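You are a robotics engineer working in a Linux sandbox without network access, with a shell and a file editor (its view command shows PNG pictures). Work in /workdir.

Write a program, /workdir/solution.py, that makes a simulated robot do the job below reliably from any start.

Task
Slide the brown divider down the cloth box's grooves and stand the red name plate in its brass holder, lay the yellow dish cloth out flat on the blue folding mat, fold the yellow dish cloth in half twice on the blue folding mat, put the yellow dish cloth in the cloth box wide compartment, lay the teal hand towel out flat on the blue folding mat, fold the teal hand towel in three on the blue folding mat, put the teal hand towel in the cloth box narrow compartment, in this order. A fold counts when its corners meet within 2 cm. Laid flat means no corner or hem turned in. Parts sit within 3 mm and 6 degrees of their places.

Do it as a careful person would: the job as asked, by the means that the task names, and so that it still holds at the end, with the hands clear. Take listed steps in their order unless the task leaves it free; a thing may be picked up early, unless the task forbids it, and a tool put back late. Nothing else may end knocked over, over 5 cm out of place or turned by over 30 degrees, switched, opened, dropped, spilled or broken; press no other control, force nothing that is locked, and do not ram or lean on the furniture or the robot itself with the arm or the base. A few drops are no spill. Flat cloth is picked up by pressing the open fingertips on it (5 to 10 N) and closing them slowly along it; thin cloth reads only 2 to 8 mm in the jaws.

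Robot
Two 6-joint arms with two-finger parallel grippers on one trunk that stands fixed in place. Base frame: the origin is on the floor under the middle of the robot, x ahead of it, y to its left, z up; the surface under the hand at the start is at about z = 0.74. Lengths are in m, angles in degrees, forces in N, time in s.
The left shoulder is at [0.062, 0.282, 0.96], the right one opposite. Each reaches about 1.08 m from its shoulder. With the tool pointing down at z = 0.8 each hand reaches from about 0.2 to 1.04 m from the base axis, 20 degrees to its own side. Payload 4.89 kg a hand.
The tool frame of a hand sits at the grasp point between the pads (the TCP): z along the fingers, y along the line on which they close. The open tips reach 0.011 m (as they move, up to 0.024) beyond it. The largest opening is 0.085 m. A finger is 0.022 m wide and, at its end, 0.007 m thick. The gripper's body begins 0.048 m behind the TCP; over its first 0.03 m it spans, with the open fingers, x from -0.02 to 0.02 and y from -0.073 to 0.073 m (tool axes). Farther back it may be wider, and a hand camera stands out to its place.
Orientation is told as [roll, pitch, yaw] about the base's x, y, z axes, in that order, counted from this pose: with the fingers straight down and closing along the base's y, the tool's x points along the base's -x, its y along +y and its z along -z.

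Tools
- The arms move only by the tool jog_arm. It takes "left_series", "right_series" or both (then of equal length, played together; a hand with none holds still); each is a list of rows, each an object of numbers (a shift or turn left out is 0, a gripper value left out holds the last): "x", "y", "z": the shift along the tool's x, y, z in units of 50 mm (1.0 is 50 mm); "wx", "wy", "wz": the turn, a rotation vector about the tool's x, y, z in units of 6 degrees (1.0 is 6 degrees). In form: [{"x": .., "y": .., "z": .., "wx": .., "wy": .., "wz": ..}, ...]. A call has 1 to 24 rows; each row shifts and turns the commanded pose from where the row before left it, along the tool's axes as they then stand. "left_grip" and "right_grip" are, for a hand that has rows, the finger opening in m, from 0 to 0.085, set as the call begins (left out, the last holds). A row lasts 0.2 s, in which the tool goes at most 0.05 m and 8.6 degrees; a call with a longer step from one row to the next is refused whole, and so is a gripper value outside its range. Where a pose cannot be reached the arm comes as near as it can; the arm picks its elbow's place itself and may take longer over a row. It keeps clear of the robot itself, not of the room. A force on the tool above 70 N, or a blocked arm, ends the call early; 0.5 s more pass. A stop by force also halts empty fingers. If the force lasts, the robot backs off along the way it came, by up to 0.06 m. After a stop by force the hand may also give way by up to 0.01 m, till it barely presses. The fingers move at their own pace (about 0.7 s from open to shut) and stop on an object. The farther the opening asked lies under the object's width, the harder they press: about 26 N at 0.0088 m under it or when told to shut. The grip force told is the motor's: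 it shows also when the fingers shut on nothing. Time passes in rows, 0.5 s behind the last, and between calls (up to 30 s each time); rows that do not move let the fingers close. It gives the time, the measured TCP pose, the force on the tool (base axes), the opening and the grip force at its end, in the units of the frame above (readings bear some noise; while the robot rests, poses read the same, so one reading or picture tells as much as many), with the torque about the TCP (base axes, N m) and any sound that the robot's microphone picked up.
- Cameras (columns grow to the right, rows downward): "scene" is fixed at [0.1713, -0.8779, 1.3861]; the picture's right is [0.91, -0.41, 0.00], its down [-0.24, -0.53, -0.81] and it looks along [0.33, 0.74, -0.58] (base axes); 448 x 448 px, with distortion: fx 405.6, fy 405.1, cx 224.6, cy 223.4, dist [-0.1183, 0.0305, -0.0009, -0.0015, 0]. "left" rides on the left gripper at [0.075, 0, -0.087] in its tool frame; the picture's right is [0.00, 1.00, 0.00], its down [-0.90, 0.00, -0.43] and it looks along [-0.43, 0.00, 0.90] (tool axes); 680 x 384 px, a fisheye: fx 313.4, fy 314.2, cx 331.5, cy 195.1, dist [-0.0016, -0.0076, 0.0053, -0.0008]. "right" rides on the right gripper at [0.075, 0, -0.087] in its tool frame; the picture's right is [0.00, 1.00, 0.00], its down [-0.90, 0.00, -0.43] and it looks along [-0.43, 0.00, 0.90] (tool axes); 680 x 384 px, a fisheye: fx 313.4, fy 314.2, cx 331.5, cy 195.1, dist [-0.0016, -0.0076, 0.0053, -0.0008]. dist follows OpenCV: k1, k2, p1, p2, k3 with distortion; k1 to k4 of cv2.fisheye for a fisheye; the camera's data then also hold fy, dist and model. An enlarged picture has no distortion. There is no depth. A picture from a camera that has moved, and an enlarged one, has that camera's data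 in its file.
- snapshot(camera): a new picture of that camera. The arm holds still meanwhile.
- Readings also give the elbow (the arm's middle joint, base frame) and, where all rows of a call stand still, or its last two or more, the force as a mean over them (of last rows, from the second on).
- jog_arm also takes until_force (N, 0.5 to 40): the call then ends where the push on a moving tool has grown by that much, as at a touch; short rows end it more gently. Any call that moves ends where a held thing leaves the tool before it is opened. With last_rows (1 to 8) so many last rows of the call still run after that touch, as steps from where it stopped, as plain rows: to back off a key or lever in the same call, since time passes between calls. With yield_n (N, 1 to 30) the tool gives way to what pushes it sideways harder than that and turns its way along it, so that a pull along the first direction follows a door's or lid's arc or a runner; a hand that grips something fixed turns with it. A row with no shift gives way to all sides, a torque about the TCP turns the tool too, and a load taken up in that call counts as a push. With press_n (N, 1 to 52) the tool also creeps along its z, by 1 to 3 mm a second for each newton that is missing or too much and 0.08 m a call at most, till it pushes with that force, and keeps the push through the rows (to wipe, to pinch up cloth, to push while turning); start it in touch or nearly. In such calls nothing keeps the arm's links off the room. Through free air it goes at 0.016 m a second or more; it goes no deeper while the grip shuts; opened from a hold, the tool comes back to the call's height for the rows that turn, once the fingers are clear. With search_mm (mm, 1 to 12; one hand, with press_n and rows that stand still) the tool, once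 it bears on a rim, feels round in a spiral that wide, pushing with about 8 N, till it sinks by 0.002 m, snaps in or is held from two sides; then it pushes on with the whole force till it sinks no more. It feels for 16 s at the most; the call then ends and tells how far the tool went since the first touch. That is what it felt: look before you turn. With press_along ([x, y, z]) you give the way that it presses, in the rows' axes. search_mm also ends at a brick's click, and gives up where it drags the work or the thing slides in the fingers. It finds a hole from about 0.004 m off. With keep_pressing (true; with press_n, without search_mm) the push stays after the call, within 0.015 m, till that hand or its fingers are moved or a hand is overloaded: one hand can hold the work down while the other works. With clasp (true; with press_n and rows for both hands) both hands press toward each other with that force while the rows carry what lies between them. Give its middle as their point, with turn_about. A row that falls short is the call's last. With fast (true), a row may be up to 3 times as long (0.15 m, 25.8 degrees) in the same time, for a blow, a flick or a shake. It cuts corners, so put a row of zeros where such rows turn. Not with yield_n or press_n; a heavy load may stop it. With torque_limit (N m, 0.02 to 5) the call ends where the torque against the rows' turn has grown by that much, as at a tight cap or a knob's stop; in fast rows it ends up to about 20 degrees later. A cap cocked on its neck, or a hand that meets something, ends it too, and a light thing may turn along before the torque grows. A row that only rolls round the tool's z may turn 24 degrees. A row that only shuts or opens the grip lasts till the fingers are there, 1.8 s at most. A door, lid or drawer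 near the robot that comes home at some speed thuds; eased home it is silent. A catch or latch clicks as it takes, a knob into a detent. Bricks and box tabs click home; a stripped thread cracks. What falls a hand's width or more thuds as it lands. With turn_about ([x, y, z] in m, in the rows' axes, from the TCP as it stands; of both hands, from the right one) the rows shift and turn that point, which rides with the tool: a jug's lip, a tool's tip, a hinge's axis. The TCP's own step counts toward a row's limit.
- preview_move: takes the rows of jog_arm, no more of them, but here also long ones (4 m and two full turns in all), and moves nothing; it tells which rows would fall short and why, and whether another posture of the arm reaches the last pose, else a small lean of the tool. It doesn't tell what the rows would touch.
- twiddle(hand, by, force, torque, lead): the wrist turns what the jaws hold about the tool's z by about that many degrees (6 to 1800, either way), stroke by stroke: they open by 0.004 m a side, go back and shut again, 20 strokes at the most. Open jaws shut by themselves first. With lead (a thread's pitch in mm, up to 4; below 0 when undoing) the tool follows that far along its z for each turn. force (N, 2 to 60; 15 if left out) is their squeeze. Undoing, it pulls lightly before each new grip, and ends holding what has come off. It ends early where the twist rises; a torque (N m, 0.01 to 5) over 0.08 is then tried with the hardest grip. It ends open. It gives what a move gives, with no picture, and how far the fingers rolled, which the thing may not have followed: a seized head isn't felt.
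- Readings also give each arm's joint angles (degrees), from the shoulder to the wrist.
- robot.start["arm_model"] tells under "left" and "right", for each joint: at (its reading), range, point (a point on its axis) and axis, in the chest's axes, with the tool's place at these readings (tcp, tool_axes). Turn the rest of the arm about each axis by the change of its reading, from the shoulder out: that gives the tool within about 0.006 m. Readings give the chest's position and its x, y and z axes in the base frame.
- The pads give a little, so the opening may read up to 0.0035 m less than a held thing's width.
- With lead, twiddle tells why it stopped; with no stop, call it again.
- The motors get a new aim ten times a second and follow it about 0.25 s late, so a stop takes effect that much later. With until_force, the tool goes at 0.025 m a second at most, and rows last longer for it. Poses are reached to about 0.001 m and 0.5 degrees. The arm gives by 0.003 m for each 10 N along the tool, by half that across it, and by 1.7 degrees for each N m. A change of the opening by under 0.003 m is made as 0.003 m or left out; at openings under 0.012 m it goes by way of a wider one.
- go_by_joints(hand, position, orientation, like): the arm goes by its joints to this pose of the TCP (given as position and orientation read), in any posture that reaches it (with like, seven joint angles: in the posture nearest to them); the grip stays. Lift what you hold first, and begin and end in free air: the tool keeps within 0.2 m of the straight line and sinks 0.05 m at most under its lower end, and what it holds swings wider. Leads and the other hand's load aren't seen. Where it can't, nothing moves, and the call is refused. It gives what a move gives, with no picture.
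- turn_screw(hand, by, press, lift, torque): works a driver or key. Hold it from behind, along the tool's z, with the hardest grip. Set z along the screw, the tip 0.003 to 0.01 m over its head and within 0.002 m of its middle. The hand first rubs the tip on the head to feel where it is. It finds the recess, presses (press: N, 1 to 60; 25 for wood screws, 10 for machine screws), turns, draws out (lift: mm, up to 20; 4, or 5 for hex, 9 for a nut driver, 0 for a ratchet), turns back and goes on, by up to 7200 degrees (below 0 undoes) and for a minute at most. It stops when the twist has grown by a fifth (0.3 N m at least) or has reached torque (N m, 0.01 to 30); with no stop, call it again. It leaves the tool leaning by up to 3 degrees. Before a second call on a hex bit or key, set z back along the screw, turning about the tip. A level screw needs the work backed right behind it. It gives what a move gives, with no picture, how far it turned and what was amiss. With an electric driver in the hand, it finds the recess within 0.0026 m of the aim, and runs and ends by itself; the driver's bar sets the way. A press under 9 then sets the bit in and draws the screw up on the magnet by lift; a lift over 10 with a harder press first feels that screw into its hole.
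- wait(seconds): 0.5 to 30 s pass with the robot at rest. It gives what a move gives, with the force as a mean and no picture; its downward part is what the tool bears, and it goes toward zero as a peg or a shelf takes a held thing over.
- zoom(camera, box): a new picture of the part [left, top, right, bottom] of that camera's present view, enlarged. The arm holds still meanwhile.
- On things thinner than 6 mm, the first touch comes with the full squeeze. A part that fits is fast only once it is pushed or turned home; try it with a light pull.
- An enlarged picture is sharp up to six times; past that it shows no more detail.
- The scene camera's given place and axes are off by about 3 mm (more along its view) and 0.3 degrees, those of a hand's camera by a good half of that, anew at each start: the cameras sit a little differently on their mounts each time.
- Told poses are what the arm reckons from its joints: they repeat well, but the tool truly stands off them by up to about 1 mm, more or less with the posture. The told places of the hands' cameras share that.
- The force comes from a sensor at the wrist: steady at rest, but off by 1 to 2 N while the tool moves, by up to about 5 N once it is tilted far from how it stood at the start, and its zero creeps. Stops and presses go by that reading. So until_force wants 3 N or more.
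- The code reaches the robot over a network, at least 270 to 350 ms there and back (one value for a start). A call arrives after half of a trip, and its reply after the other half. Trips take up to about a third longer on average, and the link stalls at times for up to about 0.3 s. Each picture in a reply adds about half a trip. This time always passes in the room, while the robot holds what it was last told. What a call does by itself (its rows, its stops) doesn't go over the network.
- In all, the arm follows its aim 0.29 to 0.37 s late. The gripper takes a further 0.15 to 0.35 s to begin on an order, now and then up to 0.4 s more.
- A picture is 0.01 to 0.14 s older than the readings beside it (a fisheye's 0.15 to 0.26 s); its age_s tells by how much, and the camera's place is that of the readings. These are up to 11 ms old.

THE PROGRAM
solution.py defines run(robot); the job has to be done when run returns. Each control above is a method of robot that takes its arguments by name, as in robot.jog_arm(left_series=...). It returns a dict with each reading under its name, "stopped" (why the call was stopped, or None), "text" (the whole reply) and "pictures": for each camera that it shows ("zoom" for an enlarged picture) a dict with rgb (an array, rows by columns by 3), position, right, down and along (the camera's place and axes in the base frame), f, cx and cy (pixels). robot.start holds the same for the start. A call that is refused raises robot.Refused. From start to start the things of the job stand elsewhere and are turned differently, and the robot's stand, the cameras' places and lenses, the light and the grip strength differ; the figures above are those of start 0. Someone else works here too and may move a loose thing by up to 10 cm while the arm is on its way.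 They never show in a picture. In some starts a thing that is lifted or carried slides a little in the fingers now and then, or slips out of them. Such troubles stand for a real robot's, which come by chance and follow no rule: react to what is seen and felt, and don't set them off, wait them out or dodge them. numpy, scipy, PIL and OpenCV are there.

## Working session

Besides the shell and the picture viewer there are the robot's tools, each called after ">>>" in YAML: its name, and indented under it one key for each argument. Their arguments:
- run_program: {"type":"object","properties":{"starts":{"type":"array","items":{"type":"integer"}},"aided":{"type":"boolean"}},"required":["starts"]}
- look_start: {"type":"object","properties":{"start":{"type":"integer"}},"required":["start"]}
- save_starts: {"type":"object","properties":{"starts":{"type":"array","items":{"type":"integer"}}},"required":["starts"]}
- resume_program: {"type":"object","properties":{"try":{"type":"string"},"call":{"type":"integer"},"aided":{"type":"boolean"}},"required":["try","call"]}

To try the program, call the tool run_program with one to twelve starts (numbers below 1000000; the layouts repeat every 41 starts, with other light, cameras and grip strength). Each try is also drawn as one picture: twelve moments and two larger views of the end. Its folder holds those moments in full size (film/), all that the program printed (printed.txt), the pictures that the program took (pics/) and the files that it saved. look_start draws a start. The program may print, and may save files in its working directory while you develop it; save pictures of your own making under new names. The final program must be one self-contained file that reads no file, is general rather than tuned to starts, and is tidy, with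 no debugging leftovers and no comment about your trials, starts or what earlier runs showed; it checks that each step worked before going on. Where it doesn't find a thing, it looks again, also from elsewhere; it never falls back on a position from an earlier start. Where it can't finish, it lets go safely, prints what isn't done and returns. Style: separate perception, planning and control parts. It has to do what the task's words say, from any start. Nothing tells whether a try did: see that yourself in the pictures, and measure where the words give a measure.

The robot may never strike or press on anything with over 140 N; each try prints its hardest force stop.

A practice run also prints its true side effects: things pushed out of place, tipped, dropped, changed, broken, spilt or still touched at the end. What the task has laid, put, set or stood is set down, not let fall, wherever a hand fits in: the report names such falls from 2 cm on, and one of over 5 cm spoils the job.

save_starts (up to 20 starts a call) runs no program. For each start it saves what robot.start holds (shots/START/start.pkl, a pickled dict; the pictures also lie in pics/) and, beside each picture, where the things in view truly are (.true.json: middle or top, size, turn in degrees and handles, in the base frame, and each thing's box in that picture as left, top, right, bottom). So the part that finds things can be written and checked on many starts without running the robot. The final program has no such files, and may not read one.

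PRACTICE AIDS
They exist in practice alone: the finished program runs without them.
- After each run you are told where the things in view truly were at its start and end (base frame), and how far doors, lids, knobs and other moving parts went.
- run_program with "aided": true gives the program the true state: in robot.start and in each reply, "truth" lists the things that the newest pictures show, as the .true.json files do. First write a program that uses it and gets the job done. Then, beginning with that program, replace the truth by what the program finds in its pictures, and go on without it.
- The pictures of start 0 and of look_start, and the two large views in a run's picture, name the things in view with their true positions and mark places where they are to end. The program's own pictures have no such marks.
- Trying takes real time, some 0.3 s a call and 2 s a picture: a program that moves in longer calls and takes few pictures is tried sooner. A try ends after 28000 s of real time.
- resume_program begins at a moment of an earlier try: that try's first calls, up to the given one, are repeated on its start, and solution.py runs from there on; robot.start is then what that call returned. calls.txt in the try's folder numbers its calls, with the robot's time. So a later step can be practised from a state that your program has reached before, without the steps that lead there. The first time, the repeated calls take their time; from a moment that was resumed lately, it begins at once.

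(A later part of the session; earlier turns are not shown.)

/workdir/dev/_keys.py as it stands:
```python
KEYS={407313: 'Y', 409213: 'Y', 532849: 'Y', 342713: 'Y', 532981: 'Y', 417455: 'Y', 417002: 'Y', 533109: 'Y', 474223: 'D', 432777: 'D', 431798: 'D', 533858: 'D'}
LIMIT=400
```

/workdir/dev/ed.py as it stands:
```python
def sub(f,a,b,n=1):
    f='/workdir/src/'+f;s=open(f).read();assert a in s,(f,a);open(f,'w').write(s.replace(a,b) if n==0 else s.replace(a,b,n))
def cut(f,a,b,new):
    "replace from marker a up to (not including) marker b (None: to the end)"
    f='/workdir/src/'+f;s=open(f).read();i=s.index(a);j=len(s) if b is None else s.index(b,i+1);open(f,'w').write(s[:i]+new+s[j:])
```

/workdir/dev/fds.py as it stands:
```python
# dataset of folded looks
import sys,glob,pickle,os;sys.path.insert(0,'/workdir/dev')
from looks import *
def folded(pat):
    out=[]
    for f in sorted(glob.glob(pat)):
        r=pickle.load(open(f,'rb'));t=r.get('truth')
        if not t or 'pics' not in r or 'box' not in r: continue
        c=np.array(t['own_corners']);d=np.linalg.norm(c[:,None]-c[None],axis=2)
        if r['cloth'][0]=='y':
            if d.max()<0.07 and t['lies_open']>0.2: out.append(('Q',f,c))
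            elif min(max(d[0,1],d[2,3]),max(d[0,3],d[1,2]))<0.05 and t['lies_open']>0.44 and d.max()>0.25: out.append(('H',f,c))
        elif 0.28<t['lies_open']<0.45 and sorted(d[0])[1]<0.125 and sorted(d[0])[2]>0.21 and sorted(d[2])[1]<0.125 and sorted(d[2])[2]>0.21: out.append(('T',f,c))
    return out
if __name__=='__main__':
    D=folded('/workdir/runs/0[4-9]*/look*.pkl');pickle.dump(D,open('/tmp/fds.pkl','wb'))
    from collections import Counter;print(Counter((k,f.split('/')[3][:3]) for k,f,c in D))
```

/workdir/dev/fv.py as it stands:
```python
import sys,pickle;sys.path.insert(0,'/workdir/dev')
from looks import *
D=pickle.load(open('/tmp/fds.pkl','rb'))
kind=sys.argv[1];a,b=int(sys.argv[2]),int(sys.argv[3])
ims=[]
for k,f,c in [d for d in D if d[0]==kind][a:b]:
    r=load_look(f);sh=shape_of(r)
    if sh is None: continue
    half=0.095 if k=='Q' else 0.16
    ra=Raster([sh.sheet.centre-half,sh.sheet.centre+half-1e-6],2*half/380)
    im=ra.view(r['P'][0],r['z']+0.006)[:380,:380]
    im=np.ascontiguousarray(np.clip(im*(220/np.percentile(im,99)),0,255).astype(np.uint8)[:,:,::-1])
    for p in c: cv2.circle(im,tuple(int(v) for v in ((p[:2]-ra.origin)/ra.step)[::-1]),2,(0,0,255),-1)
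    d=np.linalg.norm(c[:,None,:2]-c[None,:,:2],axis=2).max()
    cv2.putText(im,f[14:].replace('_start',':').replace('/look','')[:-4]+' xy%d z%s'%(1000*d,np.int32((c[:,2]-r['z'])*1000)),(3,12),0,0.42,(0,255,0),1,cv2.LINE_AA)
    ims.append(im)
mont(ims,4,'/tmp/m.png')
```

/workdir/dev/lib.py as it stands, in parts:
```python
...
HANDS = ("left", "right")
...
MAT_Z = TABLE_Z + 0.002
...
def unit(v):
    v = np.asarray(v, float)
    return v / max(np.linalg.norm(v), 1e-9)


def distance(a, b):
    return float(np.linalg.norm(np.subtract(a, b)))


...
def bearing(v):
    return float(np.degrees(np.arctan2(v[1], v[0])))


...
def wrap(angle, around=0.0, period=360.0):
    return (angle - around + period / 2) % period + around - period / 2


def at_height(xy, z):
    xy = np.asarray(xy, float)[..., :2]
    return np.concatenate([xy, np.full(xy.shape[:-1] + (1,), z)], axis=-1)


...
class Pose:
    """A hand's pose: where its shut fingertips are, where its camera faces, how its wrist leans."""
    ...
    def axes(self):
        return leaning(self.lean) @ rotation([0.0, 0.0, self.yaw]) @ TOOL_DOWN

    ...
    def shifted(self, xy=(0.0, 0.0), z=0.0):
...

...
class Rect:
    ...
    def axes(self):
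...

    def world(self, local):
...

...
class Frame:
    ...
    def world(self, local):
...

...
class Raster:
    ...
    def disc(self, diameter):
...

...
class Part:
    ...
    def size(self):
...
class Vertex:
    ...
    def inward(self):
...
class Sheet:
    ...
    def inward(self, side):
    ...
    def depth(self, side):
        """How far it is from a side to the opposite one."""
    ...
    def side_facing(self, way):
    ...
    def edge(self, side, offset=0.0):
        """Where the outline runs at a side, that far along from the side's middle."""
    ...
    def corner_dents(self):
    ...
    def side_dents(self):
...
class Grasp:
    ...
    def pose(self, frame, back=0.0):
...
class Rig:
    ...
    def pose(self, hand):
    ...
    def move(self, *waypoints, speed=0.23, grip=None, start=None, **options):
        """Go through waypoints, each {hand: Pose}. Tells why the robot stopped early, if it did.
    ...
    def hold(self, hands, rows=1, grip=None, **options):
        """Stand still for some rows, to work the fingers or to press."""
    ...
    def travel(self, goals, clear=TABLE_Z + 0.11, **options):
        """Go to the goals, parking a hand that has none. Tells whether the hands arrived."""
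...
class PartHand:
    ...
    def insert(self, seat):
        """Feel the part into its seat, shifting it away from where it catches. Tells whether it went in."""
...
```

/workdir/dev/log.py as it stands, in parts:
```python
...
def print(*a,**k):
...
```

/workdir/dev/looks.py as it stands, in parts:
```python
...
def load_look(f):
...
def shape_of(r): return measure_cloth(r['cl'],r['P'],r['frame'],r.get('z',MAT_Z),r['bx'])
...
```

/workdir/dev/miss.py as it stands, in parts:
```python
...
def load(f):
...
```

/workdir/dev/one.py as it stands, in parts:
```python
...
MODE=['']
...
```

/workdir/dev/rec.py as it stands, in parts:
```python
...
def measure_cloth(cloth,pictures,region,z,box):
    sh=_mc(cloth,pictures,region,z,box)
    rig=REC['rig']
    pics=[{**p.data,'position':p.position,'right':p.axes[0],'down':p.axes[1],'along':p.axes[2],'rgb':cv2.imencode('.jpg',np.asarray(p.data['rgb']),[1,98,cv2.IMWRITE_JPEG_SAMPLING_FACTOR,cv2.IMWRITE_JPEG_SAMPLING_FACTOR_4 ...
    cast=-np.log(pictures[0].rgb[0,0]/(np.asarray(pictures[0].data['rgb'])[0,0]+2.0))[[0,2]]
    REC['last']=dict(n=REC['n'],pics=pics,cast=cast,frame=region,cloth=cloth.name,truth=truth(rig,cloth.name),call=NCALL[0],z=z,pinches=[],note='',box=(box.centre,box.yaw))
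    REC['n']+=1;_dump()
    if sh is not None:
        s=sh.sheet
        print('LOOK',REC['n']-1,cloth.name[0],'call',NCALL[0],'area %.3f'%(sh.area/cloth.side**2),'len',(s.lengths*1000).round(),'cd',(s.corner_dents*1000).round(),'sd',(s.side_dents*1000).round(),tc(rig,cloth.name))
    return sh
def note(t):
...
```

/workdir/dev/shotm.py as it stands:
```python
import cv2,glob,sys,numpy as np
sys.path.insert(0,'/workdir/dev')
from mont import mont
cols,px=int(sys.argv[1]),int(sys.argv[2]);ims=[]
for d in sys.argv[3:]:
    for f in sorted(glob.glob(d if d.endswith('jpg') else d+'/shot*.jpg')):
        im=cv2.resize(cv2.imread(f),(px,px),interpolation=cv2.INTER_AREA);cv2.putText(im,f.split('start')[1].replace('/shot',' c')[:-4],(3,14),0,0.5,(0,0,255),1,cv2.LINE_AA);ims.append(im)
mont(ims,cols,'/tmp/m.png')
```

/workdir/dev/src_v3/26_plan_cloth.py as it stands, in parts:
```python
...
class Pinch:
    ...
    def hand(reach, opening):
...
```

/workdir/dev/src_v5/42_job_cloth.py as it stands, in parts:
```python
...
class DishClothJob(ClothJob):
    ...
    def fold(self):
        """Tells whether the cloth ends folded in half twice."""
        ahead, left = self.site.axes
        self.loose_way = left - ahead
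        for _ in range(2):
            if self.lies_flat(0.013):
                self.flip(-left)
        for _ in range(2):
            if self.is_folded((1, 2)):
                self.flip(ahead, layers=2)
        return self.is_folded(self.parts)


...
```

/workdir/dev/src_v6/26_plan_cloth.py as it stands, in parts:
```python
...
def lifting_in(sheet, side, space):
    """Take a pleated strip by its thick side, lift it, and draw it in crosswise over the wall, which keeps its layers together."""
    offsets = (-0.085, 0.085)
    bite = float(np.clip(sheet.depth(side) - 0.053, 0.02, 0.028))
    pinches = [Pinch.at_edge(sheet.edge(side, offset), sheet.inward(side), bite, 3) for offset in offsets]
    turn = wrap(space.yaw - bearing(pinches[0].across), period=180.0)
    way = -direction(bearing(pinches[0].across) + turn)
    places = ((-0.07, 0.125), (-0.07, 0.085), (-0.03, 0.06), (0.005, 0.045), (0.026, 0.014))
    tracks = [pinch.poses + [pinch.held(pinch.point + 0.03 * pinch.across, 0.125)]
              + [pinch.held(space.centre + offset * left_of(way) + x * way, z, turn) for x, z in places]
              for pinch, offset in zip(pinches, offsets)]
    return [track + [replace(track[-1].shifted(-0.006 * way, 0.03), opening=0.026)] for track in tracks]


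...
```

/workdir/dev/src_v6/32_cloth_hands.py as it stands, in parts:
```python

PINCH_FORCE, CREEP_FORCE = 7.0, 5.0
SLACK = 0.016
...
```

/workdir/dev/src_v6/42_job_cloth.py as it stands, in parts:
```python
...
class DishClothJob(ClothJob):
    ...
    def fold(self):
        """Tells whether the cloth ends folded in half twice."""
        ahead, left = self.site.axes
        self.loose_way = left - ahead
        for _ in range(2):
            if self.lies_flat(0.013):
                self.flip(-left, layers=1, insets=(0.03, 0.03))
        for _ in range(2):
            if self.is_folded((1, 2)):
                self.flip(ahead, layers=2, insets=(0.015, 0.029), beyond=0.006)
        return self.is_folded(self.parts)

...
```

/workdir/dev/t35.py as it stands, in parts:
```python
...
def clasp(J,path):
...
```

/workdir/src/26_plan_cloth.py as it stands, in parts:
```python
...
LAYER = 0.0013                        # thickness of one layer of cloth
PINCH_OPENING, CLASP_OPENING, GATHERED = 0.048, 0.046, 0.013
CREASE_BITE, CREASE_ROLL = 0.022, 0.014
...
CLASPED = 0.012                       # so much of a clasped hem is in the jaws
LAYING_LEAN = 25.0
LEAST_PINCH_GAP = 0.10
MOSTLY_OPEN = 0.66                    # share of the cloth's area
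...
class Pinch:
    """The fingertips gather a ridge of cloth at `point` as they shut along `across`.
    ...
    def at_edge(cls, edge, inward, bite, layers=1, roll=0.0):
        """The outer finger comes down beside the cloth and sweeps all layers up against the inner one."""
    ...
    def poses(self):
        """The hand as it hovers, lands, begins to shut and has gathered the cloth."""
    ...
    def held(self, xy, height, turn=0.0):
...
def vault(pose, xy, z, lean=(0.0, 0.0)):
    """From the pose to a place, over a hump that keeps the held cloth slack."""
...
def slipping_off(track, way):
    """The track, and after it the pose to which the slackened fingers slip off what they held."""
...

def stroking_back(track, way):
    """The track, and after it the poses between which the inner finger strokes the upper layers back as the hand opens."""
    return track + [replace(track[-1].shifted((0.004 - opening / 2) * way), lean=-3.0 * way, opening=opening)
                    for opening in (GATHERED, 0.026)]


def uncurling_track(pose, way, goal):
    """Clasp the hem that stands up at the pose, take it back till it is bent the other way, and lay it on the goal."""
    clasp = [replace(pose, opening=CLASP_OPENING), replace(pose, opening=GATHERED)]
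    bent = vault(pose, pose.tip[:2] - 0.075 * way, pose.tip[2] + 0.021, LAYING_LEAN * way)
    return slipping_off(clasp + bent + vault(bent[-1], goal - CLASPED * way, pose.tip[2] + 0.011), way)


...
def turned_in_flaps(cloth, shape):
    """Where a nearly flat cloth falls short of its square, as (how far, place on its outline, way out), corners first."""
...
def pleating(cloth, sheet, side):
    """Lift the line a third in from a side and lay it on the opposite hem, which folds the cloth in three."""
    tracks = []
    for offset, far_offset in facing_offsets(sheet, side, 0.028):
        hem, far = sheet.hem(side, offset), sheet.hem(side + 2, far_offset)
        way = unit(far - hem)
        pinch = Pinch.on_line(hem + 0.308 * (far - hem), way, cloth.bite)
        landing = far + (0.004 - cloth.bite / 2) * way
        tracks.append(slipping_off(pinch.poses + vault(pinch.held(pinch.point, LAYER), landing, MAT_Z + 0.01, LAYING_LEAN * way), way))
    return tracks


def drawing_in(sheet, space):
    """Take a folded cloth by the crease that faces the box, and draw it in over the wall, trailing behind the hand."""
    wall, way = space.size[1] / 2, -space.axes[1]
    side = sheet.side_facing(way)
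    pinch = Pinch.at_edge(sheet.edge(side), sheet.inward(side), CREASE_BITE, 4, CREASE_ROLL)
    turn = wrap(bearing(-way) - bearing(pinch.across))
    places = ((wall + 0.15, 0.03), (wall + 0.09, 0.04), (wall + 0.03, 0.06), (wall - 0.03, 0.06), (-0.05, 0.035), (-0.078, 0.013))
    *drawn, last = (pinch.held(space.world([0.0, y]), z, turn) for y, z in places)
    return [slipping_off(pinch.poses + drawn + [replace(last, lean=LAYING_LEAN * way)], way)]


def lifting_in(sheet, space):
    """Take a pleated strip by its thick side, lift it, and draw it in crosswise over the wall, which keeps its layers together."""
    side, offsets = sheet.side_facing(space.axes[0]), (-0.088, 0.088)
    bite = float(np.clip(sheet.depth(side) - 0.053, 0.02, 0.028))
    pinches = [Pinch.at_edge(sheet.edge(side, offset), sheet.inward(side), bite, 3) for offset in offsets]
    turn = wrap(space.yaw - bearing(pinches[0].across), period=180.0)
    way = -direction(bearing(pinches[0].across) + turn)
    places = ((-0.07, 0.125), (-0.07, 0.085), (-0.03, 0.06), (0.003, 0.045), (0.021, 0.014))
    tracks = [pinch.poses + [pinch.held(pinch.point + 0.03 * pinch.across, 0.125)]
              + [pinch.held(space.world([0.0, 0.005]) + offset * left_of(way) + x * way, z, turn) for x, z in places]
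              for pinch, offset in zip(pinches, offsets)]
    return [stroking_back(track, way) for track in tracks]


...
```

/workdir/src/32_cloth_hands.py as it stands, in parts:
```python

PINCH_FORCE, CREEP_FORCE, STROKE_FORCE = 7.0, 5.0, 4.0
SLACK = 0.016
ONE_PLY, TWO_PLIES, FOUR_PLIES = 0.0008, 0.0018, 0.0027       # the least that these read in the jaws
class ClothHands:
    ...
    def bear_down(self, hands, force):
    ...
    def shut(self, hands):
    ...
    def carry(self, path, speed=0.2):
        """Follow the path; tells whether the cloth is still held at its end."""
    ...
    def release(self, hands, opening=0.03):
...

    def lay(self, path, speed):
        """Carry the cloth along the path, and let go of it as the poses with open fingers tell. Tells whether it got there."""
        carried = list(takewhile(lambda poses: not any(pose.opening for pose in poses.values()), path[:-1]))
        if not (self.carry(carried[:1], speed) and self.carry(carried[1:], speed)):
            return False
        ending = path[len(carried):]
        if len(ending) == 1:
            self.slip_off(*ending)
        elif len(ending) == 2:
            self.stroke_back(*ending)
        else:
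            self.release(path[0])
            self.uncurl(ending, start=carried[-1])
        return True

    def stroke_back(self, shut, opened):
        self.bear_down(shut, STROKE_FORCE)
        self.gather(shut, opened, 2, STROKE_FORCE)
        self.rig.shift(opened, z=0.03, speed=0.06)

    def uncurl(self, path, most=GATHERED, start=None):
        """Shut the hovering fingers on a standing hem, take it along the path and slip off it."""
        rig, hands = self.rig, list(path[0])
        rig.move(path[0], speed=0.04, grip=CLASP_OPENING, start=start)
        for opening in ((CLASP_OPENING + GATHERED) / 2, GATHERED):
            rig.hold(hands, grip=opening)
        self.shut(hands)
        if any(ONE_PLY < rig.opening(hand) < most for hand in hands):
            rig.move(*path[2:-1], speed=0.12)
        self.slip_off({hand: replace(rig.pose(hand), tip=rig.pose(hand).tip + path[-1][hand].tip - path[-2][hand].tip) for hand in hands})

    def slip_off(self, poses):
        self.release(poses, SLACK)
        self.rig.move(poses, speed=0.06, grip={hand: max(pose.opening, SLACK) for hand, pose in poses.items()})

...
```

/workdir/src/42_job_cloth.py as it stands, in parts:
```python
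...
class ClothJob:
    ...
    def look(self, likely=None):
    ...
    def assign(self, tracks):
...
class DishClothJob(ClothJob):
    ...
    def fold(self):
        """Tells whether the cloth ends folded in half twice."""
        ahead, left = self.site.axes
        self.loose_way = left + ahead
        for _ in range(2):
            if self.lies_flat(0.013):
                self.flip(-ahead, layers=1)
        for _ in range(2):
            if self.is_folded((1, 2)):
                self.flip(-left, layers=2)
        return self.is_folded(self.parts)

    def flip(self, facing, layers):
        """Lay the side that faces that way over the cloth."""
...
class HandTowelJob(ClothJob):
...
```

View /tmp/m.png

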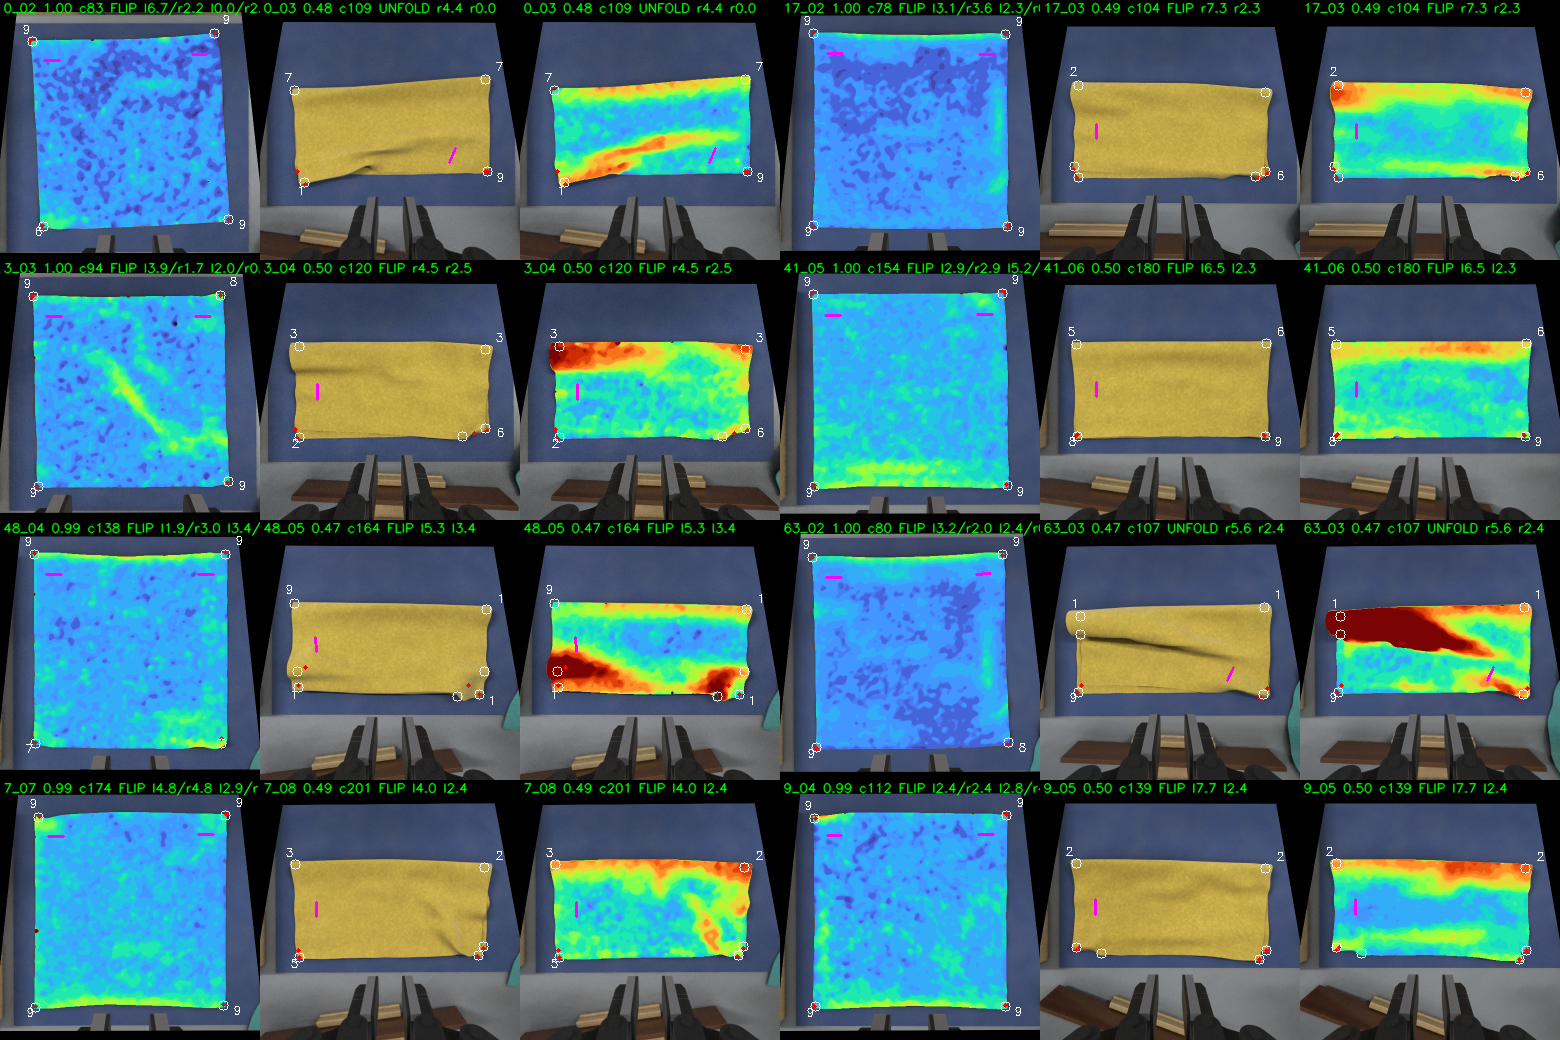

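```bash
cd /workdir; python3 dev/fds.py >/dev/null; cat > dev/ffe.py <<'EOF'
import sys,pickle,os;sys.path.insert(0,'/workdir/dev')
from looks import *
D=pickle.load(open('/tmp/fds.pkl','rb'))
def err(k,c):
    d=np.linalg.norm(c[:,None]-c[None],axis=2);dx=np.linalg.norm(c[:,None,:2]-c[None,:,:2],axis=2)
    if k=='Q': return dx.max(),d.max()
    p=min(([(0,1),(2,3)],[(0,3),(1,2)]),key=lambda p:max(d[a] for a in p))
    return max(dx[a] for a in p),max(d[a] for a in p)
if __name__=='__main__':
  rows=[]
  for k,f,c in D:
    if k=='T': continue
    r=load_look(f);sh=shape_of(r)
    if sh is None: continue
    s=sh.sheet;parts=(2,2) if k=='Q' else (1,2)
    long=int(np.argmax([s.depth(1),s.depth(0)]));w=np.roll(np.tile(.284/np.array(parts),2),long)
    H=sh.heights[cv2.erode(np.uint8(sh.mask),sh.raster.disc(.008))>0]
    rows.append((k+('b' if r['z']>.744 else 'm'),*np.round(np.array(err(k,c))*1000).astype(int),f[14:].replace('_start',':').replace('/look','')[:-4],np.int32(np.round(np.roll(s.lengths-w,-long)*1000)),'area %.3f'%(sh.area/.284**2*np.prod(parts)),'sd %.0f'%(s.side_dents.max()*1000),'cd %.0f'%(s.corner_dents.max()*1000),'h',np.int32(np.percentile(H,[10,50,90,99])*1000)))
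  for r in sorted(rows,key=lambda r:r[:3]): print(*r)
EOF
python3 dev/ffe.py
```

```text
Hm 4 6 068:17_03 [ 1 -2  2  1] area 1.003 sd 1 cd 2 h [2 4 6 8]
Hm 5 8 068:0_04 [ 1  2  4 -6] area 0.992 sd 2 cd 4 h [ 1  2  6 12]
Hm 5 8 068:7_04 [ 1 -4  0  1] area 0.993 sd 1 cd 2 h [ 4  6  9 15]
Hm 5 11 073:41_06 [ 0 -3  5 -2] area 0.989 sd 1 cd 3 h [ 3  4 12 15]
Hm 6 8 072:58_03 [0 1 6 1] area 1.018 sd 1 cd 3 h [ 2  4  6 10]
Hm 6 10 065:7_02 [-1  2  7  1] area 1.020 sd 2 cd 3 h [-2 -1  2  4]
Hm 7 8 072:22_03 [4 2 6 3] area 1.034 sd 1 cd 3 h [-1  2  4  8]
Hm 7 9 063:17_03 [  0 -19   3   6] area 0.953 sd 5 cd 6 h [ 2  3 11 18]
Hm 7 12 063:18_04 [-2  1  0  0] area 1.002 sd 2 cd 5 h [2 4 6 8]
Hm 7 17 062:7_01 [-5 -1  0  0] area 0.994 sd 1 cd 4 h [ 2  3  6 11]
Hm 8 10 063:21_06 [2 1 2 1] area 1.013 sd 2 cd 6 h [1 3 6 9]
Hm 8 11 063:17_14 [ 0  0 -6  1] area 0.984 sd 3 cd 6 h [ 2  4  8 15]
Hm 8 16 072:0_03 [3 2 5 0] area 1.019 sd 1 cd 6 h [ 1  2  9 12]
Hm 8 17 063:4_08 [-1  3  2 -1] area 1.008 sd 2 cd 5 h [2 3 6 9]
Hm 8 17 066:7_00 [-4  1 -1 -1] area 0.997 sd 1 cd 5 h [ 1  2  4 12]
Hm 8 19 061:7_01 [-3  2 -1  0] area 1.002 sd 1 cd 5 h [-2 -1  2 11]
Hm 10 12 063:6_24 [-5  1 -2  1] area 0.993 sd 2 cd 9 h [ 4  4  8 12]
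Hm 10 13 063:11_06 [-1  0  2  1] area 1.006 sd 3 cd 8 h [ 1  3  6 11]
Hm 10 15 063:22_03 [-1  1  2  2] area 1.012 sd 2 cd 7 h [ 2  3  4 12]
Hm 10 19 063:20_06 [-2 -6  2  3] area 0.989 sd 5 cd 9 h [ 1  2  7 12]
Hm 14 20 063:6_08 [  0 -19   5   2] area 0.940 sd 4 cd 14 h [ 3  4 14 20]
Hm 15 15 068:4_10 [ 5 -3  0  2] area 1.003 sd 2 cd 4 h [ 1  3  8 12]
Hm 15 17 073:7_08 [-4 -6  0  4] area 0.977 sd 3 cd 7 h [ 3  6 13 17]
Hm 15 18 063:14_33 [-1  0 -2  1] area 0.997 sd 4 cd 5 h [-1  2  4  9]
Hm 16 16 073:17_03 [  1 -12  -1   2] area 0.954 sd 5 cd 6 h [ 3  4 12 16]
Hm 17 19 073:9_05 [ 6 -6  1 -3] area 0.974 sd 7 cd 9 h [ 2  4 13 17]
Hm 17 21 063:14_16 [-1 -1 -9  2] area 0.980 sd 3 cd 9 h [ 2  4  8 13]
Hm 18 18 073:63_03 [  3 -15   0 -22] area 0.870 sd 5 cd 5 h [ 4  9 32 36]
Hm 19 20 068:11_07 [ 4 -1  4 -4] area 0.983 sd 6 cd 13 h [ 2  4 12 17]
Hm 21 21 073:3_04 [ 0 -3 -3 -4] area 0.964 sd 5 cd 9 h [ 3  6 15 20]
Hm 21 22 063:13_06 [ 6 -2  5  2] area 1.010 sd 3 cd 17 h [ 2  3  8 12]
Hm 22 22 063:13_11 [ 3  3 -3 -1] area 0.994 sd 3 cd 8 h [ 1  2 10 19]
Hm 22 23 063:22_10 [-1  1  1  0] area 0.999 sd 2 cd 7 h [ 3  4  6 10]
Hm 23 23 073:0_03 [  2  -1   3 -20] area 0.940 sd 4 cd 5 h [ 2  4 12 16]
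Hm 25 25 068:2_09 [ 2 -4 -2 -9] area 0.949 sd 8 cd 14 h [ 4  6 15 24]
Hm 29 39 073:48_05 [ -8 -11   9 -13] area 0.909 sd 4 cd 4 h [ 2  7 18 28]
Hm 35 36 070:7_01 [  4 -15   2 -14] area 0.901 sd 3 cd 6 h [-1  3 10 13]
Hm 36 36 063:11_29 [-1 -7 20 21] area 1.067 sd 15 cd 24 h [-1  2  9 13]
Hm 41 41 063:11_30 [-33  -2   3  12] area 0.971 sd 6 cd 16 h [ 1  4 14 20]
Qb 4 16 073:41_08 [-2 -1  0 -4] area 0.969 sd 3 cd 4 h [ 4  8 14 16]
Qb 6 16 072:22_05 [-1  0 -1 -4] area 0.972 sd 1 cd 5 h [ 4  8 13 18]
Qb 7 14 072:58_05 [-3 -1  3 -4] area 0.976 sd 1 cd 4 h [ 6  9 15 18]
Qb 10 16 063:21_08 [-2  0  1 -1] area 0.987 sd 1 cd 5 h [ 6  9 13 17]
Qb 12 20 068:17_05 [-4 -3  1 -5] area 0.960 sd 1 cd 3 h [ 6  8 14 18]
Qb 14 18 073:9_07 [ -2   0  -6 -10] area 0.932 sd 2 cd 7 h [ 4  9 22 27]
Qb 16 17 062:7_03 [ 0 -1 12 -3] area 1.013 sd 3 cd 11 h [ 4  6  9 12]
Qb 16 17 063:17_05 [17  8 -1 -8] area 1.031 sd 4 cd 14 h [ 4  6 15 20]
Qb 18 23 073:17_05 [-6 -7  8 -7] area 0.937 sd 4 cd 10 h [ 4  9 16 24]
Qb 19 20 063:22_06 [ 1 14 11 -6] area 1.053 sd 3 cd 14 h [ 4  6 14 18]
Qb 20 21 063:4_10 [-6 -1  4 -8] area 0.945 sd 3 cd 7 h [ 4  9 16 22]
Qb 21 27 063:20_08 [ 1  4 14  0] area 1.049 sd 8 cd 8 h [ 4  8 15 17]
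Qb 21 29 073:48_07 [ -8   4  -2 -16] area 0.908 sd 6 cd 7 h [ 4  9 19 27]
Qb 26 29 073:7_10 [ 0  4  2 -9] area 0.979 sd 3 cd 5 h [ 4  9 18 20]
Qb 29 30 068:7_06 [ 8  2  2 -6] area 1.017 sd 3 cd 5 h [ 6  9 15 19]
Qb 29 30 073:3_06 [-2  4  9 -3] area 1.012 sd 9 cd 15 h [ 4  8 15 20]
Qb 30 30 061:7_03 [ 5  6 20 -6] area 1.051 sd 9 cd 12 h [ 3  4 13 17]
Qb 30 30 072:0_05 [ 6  7 -6 -8] area 0.987 sd 6 cd 10 h [ 4  7 18 25]
Qb 30 39 063:13_13 [  3 -12  -6   3] area 0.953 sd 4 cd 13 h [ 6  9 25 29]
Qb 31 32 063:18_06 [2 6 7 0] area 1.022 sd 7 cd 11 h [ 4  7 15 23]
Qb 35 36 068:11_09 [ -6   3   6 -10] area 0.965 sd 8 cd 12 h [ 7  9 18 20]
Qb 38 40 068:2_11 [12  4  8 -1] area 1.042 sd 13 cd 16 h [ 4  8 19 28]
Qb 39 40 070:7_03 [ -9 -18 -16 -23] area 0.763 sd 10 cd 19 h [ 6 10 19 31]
Qb 47 47 068:4_12 [ 4 15 24 -7] area 1.086 sd 20 cd 24 h [ 6  9 15 20]
Qb 47 48 068:0_06 [ 13   2 -12  -3] area 0.980 sd 6 cd 11 h [ 4  8 18 30]
Qm 8 17 072:22_04 [ 1  1 -1 -1] area 0.997 sd 1 cd 5 h [ 4  9 16 20]
Qm 9 21 073:41_07 [ 1  3  1 -1] area 1.009 sd 3 cd 8 h [ 4  7 12 17]
Qm 10 12 072:58_04 [-1  1  0 -3] area 0.985 sd 2 cd 5 h [ 6  9 16 18]
Qm 11 16 068:7_05 [ 0 -3 -2 -2] area 0.978 sd 1 cd 2 h [ 4  9 15 20]
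Qm 11 19 066:7_01 [ 0 -4  3 -7] area 0.966 sd 1 cd 7 h [ 4  7 14 15]
Qm 13 14 062:7_02 [ 2 -1 -6 -6] area 0.954 sd 6 cd 4 h [ 6  9 18 22]
Qm 13 18 068:17_04 [ 1 -1 -3 -6] area 0.967 sd 1 cd 4 h [ 4  9 16 18]
Qm 13 19 073:7_09 [ 4  2 -5 -7] area 0.975 sd 1 cd 5 h [ 8 12 20 24]
Qm 14 17 063:18_05 [ 1  7  8 -1] area 1.037 sd 4 cd 9 h [ 4  8 10 13]
Qm 15 17 073:9_06 [ 3 -1 -3 -4] area 0.968 sd 3 cd 7 h [ 6  9 20 28]
Qm 16 16 061:7_02 [-5 -1  3 -6] area 0.959 sd 2 cd 7 h [ 4  8 19 22]
Qm 16 16 063:17_04 [ -5   3   5 -11] area 0.959 sd 3 cd 11 h [ 8 13 23 28]
Qm 16 18 068:4_11 [ 0  0  0 -1] area 0.991 sd 2 cd 6 h [ 4  8 12 18]
Qm 18 19 063:22_05 [-7 -4 15  3] area 1.010 sd 2 cd 5 h [ 6 10 16 20]
Qm 19 19 063:22_04 [-5 -6 14  4] area 1.012 sd 2 cd 7 h [ 4  9 15 18]
Qm 20 25 063:20_07 [-1 -2 19  5] area 1.042 sd 5 cd 16 h [ 4  8 15 18]
Qm 21 21 063:4_09 [ 2  4  2 -6] area 0.990 sd 7 cd 12 h [ 4  9 16 20]
Qm 22 22 072:0_04 [ 0  5  4 -1] area 1.020 sd 3 cd 5 h [ 3  6 14 15]
Qm 22 28 063:6_09 [-11  -1   2 -14] area 0.899 sd 9 cd 8 h [ 7 18 29 31]
Qm 22 35 063:13_12 [ -3 -17   0   2] area 0.928 sd 3 cd 12 h [ 9 15 26 30]
Qm 24 27 073:17_04 [-3 -8  1  4] area 0.967 sd 3 cd 6 h [ 4  9 17 24]
Qm 25 27 063:21_07 [-3 -1  0 -5] area 0.966 sd 2 cd 2 h [ 8 12 19 24]
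Qm 25 28 068:2_10 [ 8 -3  3 -6] area 0.997 sd 5 cd 7 h [ 6  8 16 20]
Qm 30 30 068:11_08 [-4 -5  6 -5] area 0.967 sd 3 cd 4 h [ 8 11 19 22]
Qm 30 32 063:14_17 [-1 -5 27 -2] area 1.024 sd 9 cd 22 h [ 8 12 24 27]
Qm 33 37 070:7_02 [-14 -18   1 -16] area 0.832 sd 3 cd 5 h [ 6 11 25 32]
Qm 34 43 073:48_06 [ -8   2   4 -11] area 0.938 sd 7 cd 6 h [ 6 12 22 30]
Qm 35 36 063:11_07 [ -1  12  33 -11] area 1.079 sd 16 cd 18 h [ 4  9 20 26]
Qm 38 39 073:3_05 [11 -8  1  4] area 1.016 sd 5 cd 11 h [ 4 11 18 27]
Qm 40 46 063:17_15 [-6  3 33 -6] area 1.039 sd 17 cd 21 h [ 8 12 20 25]
Qm 45 48 068:0_05 [ 1 11  3 -7] area 1.007 sd 10 cd 13 h [ 6 15 22 30]
```

```bash
cd /workdir; python3 dev/fv.py T 15 23; cp /tmp/m.png /tmp/m1.png; python3 dev/shotm.py 4 380 runs/073_start1 runs/073_start21; cat > /tmp/ch.py <<'EOF'
import sys,glob;sys.path.insert(0,'/workdir/dev')
from looks import *
for f in sorted(glob.glob('/workdir/runs/07[23]*/look*.pkl')):
    r=load_look(f)
    if not r['truth'] or r['truth']['lies_open']<0.975: continue
    sh=shape_of(r);base=np.median(sh.heights[sh.mask]);o=[]
    for c in sh.sheet.corners:
        t=min(r['truth']['own_corners'],key=lambda p:distance(p[:2],c))
        near=sh.mask&(np.linalg.norm(sh.raster.xy-c,axis=-1)<0.022)
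        o.append('%2d:%2d'%(1000*(t[2]-.743),1000*(np.percentile(sh.heights[near],85)-base) if near.any() else 99))
    print(f[14:-4],r['cloth'][0],o,[round(1000*x[0]) for x in turned_in_flaps(r['cl'],sh)])
EOF
python3 /tmp/ch.py
```

```text
072_start0/look_02 y [' 0: 7', ' 0: 2', ' 0: 1', ' 1: 1'] [6]
072_start1/look_02 t [' 2: 1', ' 9: 8', '14: 9', ' 0: 0'] []
072_start16/look_01 t [' 3: 3', ' 0: 1', ' 0: 1', ' 6: 3'] []
072_start21/look_01 t [' 0: 2', ' 0: 5', '16: 9', ' 0: 0'] [10]
072_start22/look_02 y [' 5: 5', ' 0: 1', ' 0: 0', ' 6: 3'] []
072_start41/look_02 y [' 0:10', ' 0: 3', ' 0: 1', ' 3: 1'] [8]
072_start48/look_03 y [' 5: 3', '13: 5', ' 0: 7', ' 9: 5'] [9]
072_start58/look_02 y [' 4: 2', ' 0: 0', ' 0: 1', ' 7: 5'] []
072_start63/look_02 y [' 5: 3', ' 4: 1', ' 0: 3', ' 7: 5'] []
072_start63/look_03 y [' 4: 3', ' 0:11', ' 0: 2', ' 7: 5'] [19, 11]
073_start0/look_02 y [' 3: 3', ' 0: 5', ' 0: 2', ' 1: 0'] []
073_start1/look_02 t [' 3: 4', ' 8:10', '14:10', ' 0: 1'] []
073_start17/look_02 y [' 4: 2', ' 0: 1', ' 4: 1', ' 6: 3'] []
073_start21/look_04 t ['16:11', ' 3: 2', ' 0:-1', ' 0: 2'] []
073_start3/look_02 y [' 5: 3', ' 0: 4', '12: 7', ' 7: 3'] [10]
073_start3/look_03 y [' 5: 2', ' 0: 2', ' 1: 2', ' 7: 5'] []
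073_start41/look_05 y [' 0: 0', ' 3: 4', ' 4: 1', ' 0: 0'] []
073_start48/look_04 y ['10: 5', ' 1: 4', '14: 6', ' 3: 2'] [8]
073_start63/look_02 y [' 5: 3', ' 1: 1', ' 0: 1', ' 6: 5'] []
073_start7/look_04 y [' 0: 8', ' 0: 7', ' 3: 1', ' 1: 0'] [9, 8]
073_start7/look_06 y ['11: 5', ' 2: 4', ' 6: 5', ' 6: 3'] [9]
073_start7/look_07 y [' 7: 6', ' 2: 4', ' 6: 5', ' 6: 2'] [7]
073_start9/look_04 y ['12:10', ' 0: 2', ' 5: 4', ' 1: 2'] []
```

View /tmp/m1.png

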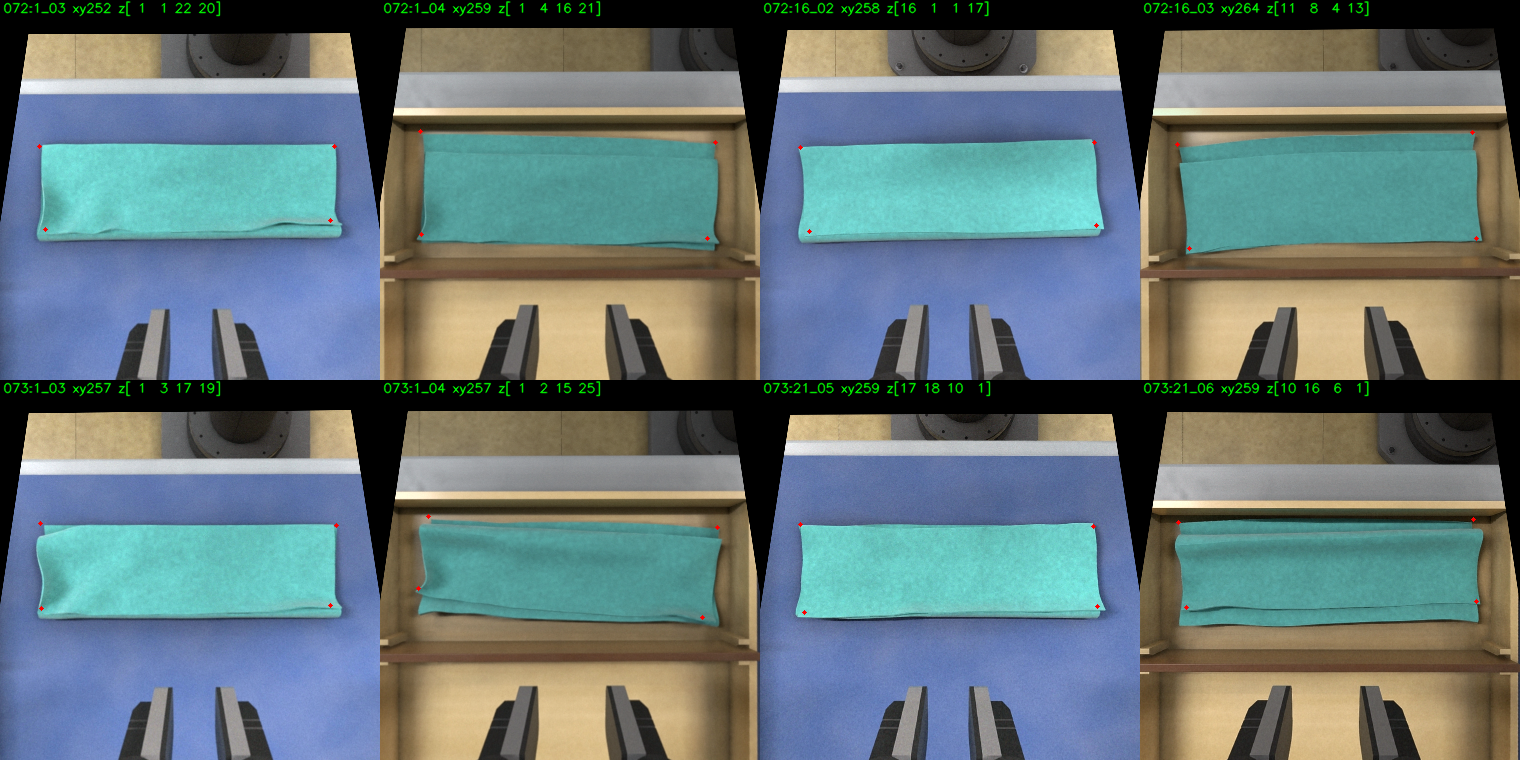

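View /tmp/m.png

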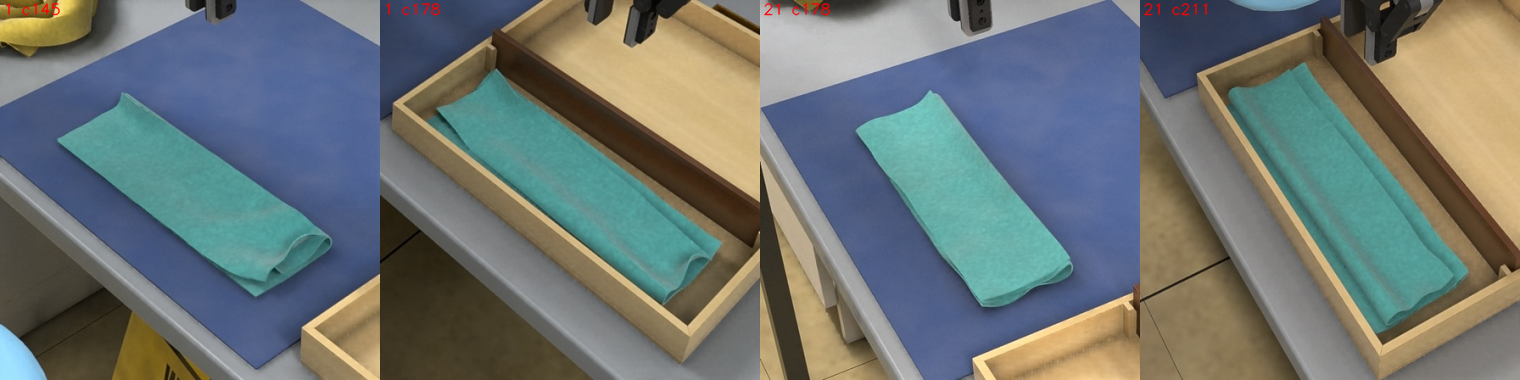

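```bash
cd /workdir; cat > /tmp/e4.py <<'EOF'
import sys;sys.path.insert(0,'/workdir/dev')
from ed import *
f='26_plan_cloth.py'
cut(f,"def drawing_in","def lifting_in",'''def drawing_in(sheet, space):
    """Take a folded cloth by its last crease, and draw it round and in over the box's wall, trailing behind the hand."""
    side = sheet.side_facing(space.axes[0])
    pinch = Pinch.at_edge(sheet.edge(side), sheet.inward(side), CREASE_BITE, 4, CREASE_ROLL)
    wall, way = space.size[1] / 2, -space.axes[1]
    places = [(xy, 0.03) for xy in np.linspace(pinch.point, space.world([0.0, wall + 0.15]), 4)]
    places += [(space.world([0.0, y]), z) for y, z in ((wall + 0.09, 0.04), (wall + 0.03, 0.06), (wall - 0.03, 0.06),
                                                       (-0.05, 0.035), (-0.078, 0.013))]
    track, tail = pinch.poses, pinch.point + 0.06 * pinch.across
    for xy, z in places:
        tail = xy + 0.06 * unit(tail - xy)
        track.append(pinch.held(xy, z, wrap(bearing(tail - xy) - bearing(pinch.across))))
    return [slipping_off(track[:-1] + [replace(track[-1], lean=LAYING_LEAN * way)], way)]


''')
cut(f,"def stroking_back","def uncurling_track","")
sub(f,"    return [stroking_back(track, way) for track in tracks]","    return [track + [replace(track[-1].shifted(-0.006 * way, 0.03), opening=0.026)] for track in tracks]")
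sub(f,"(0.003, 0.045), (0.021, 0.014))","(0.004, 0.045), (0.023, 0.014))")
sub(f,'''        landing = far + (0.004 - cloth.bite / 2) * way
        tracks.append(slipping_off(pinch.poses + vault(pinch.held(pinch.point, LAYER), landing, MAT_Z + 0.01, LAYING_LEAN * way), way))
''','''        over = vault(pinch.held(pinch.point, LAYER), far - cloth.bite / 2 * way, MAT_Z + 0.01, LAYING_LEAN * way)
        tracks.append(slipping_off(pinch.poses + over + [over[-1].shifted(TIGHTENING * way)], way))
''')
sub(f,"LAYING_LEAN = 25.0\n","TIGHTENING = 0.022                    # a pleat is drawn so far past the hem, to set its lower crease\nLAYING_LEAN = 25.0\n")
f='32_cloth_hands.py'
sub(f,"PINCH_FORCE, CREEP_FORCE, STROKE_FORCE = 7.0, 5.0, 4.0","PINCH_FORCE, CREEP_FORCE = 7.0, 5.0")
cut(f,"    def lay(","    def slip_off",'''    def lay(self, path, speed):
        """Carry the cloth along the path, taking it anew where the fingers open. Tells whether it got there."""
        carried = list(takewhile(lambda poses: not any(pose.opening for pose in poses.values()), path[:-1]))
        if not (self.carry(carried[:1], speed) and self.carry(carried[1:], speed)):
            return False
        if len(carried) == len(path) - 1:
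            self.slip_off(path[-1])
        else:
            self.release(path[0])
            self.uncurl(path[len(carried):], start=carried[-1])
        return True

    def uncurl(self, path, most=GATHERED, start=None):
        """Shut the hovering fingers on a standing hem, take it along the path and slip off it.

        A hand whose end of the hem has lain down by itself holds that end in place meanwhile.
        """
        rig, (clasp, _, *bending, laid, off) = self.rig, path
        rig.move(clasp, speed=0.04, grip=CLASP_OPENING, start=start)
        for opening in ((CLASP_OPENING + GATHERED) / 2, GATHERED):
            rig.hold(clasp, grip=opening)
        self.shut(clasp)
        empty = {hand: pose for hand, pose in clasp.items() if not ONE_PLY < rig.opening(hand) < most}
        if len(empty) < len(clasp):
            down, up = ({hand: pose.shifted(z=z) for hand, pose in empty.items()} for z in (-0.0035, 0.005))
            rig.move(*({**poses, **down} for poses in (clasp, *bending)), {**laid, **up}, speed=0.12)
        self.slip_off({hand: replace(rig.pose(hand), tip=rig.pose(hand).tip + off[hand].tip - laid[hand].tip) for hand in clasp})

''')
f='42_job_cloth.py'
sub(f,"self.loose_way = left + ahead","self.loose_way = left - ahead")
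sub(f,"self.flip(-left, layers=2)","self.flip(ahead, layers=2)")
sub(f,"self.flip(-ahead, layers=1)","self.flip(-left, layers=1)")
EOF
python3 /tmp/e4.py; dev/build.sh
cat > dev/var1.py <<'EOF'
_fold=HandTowelJob.fold
def _fold2(self):
    global TIGHTENING
    m=MODE[0]
    if '3' in m: TIGHTENING=0.035
    _fold(self)
    if '2' in m and self.shape.area<0.45*self.cloth.side**2:
        sheet=self.shape.sheet;side=sheet.side_facing(self.site.axes[0]);w=sheet.inward(side)
        tr=[[Pose(at_height(sheet.edge(side,o)+x*w,MAT_Z+z),bearing(w)+90) for x,z in ((-0.002,0.026),(0.002,0.018),(0.016,0.006))] for o in (-.07,.07)]
        path=self.assign(tr);self.rig.travel(path[0],grip=0.0);self.rig.move(*path[1:],speed=0.03)
        self.hands.bear_down(HANDS,7.0);note('FIX');self.look()
    return self.shape.area<0.45*self.cloth.side**2
HandTowelJob.fold=_fold2
EOF
python3 dev/dry.py 1 | head -4; python3 dev/keys.py 330 0:Y 17:Y 48:Y 63:Y 3:Y 1:T2 16:T1 21:T1 42:T1 22:T2 9:T3 7:T2; dev/b.sh dev/_keys.py dev/one.py dev/var1.py
```

```text
built
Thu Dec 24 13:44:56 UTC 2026
072_start22 0 done 88
072_start63 0 the yellow dish cloth does not lie neatly folded in its compartment 507
072_start16 0 done 45
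072_start21 0 the teal hand towel does not lie neatly folded in its compartment 819
[0, 17, 48, 63, 3, 1, 16, 21, 42, 22, 9, 7]
built
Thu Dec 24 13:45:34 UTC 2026
```

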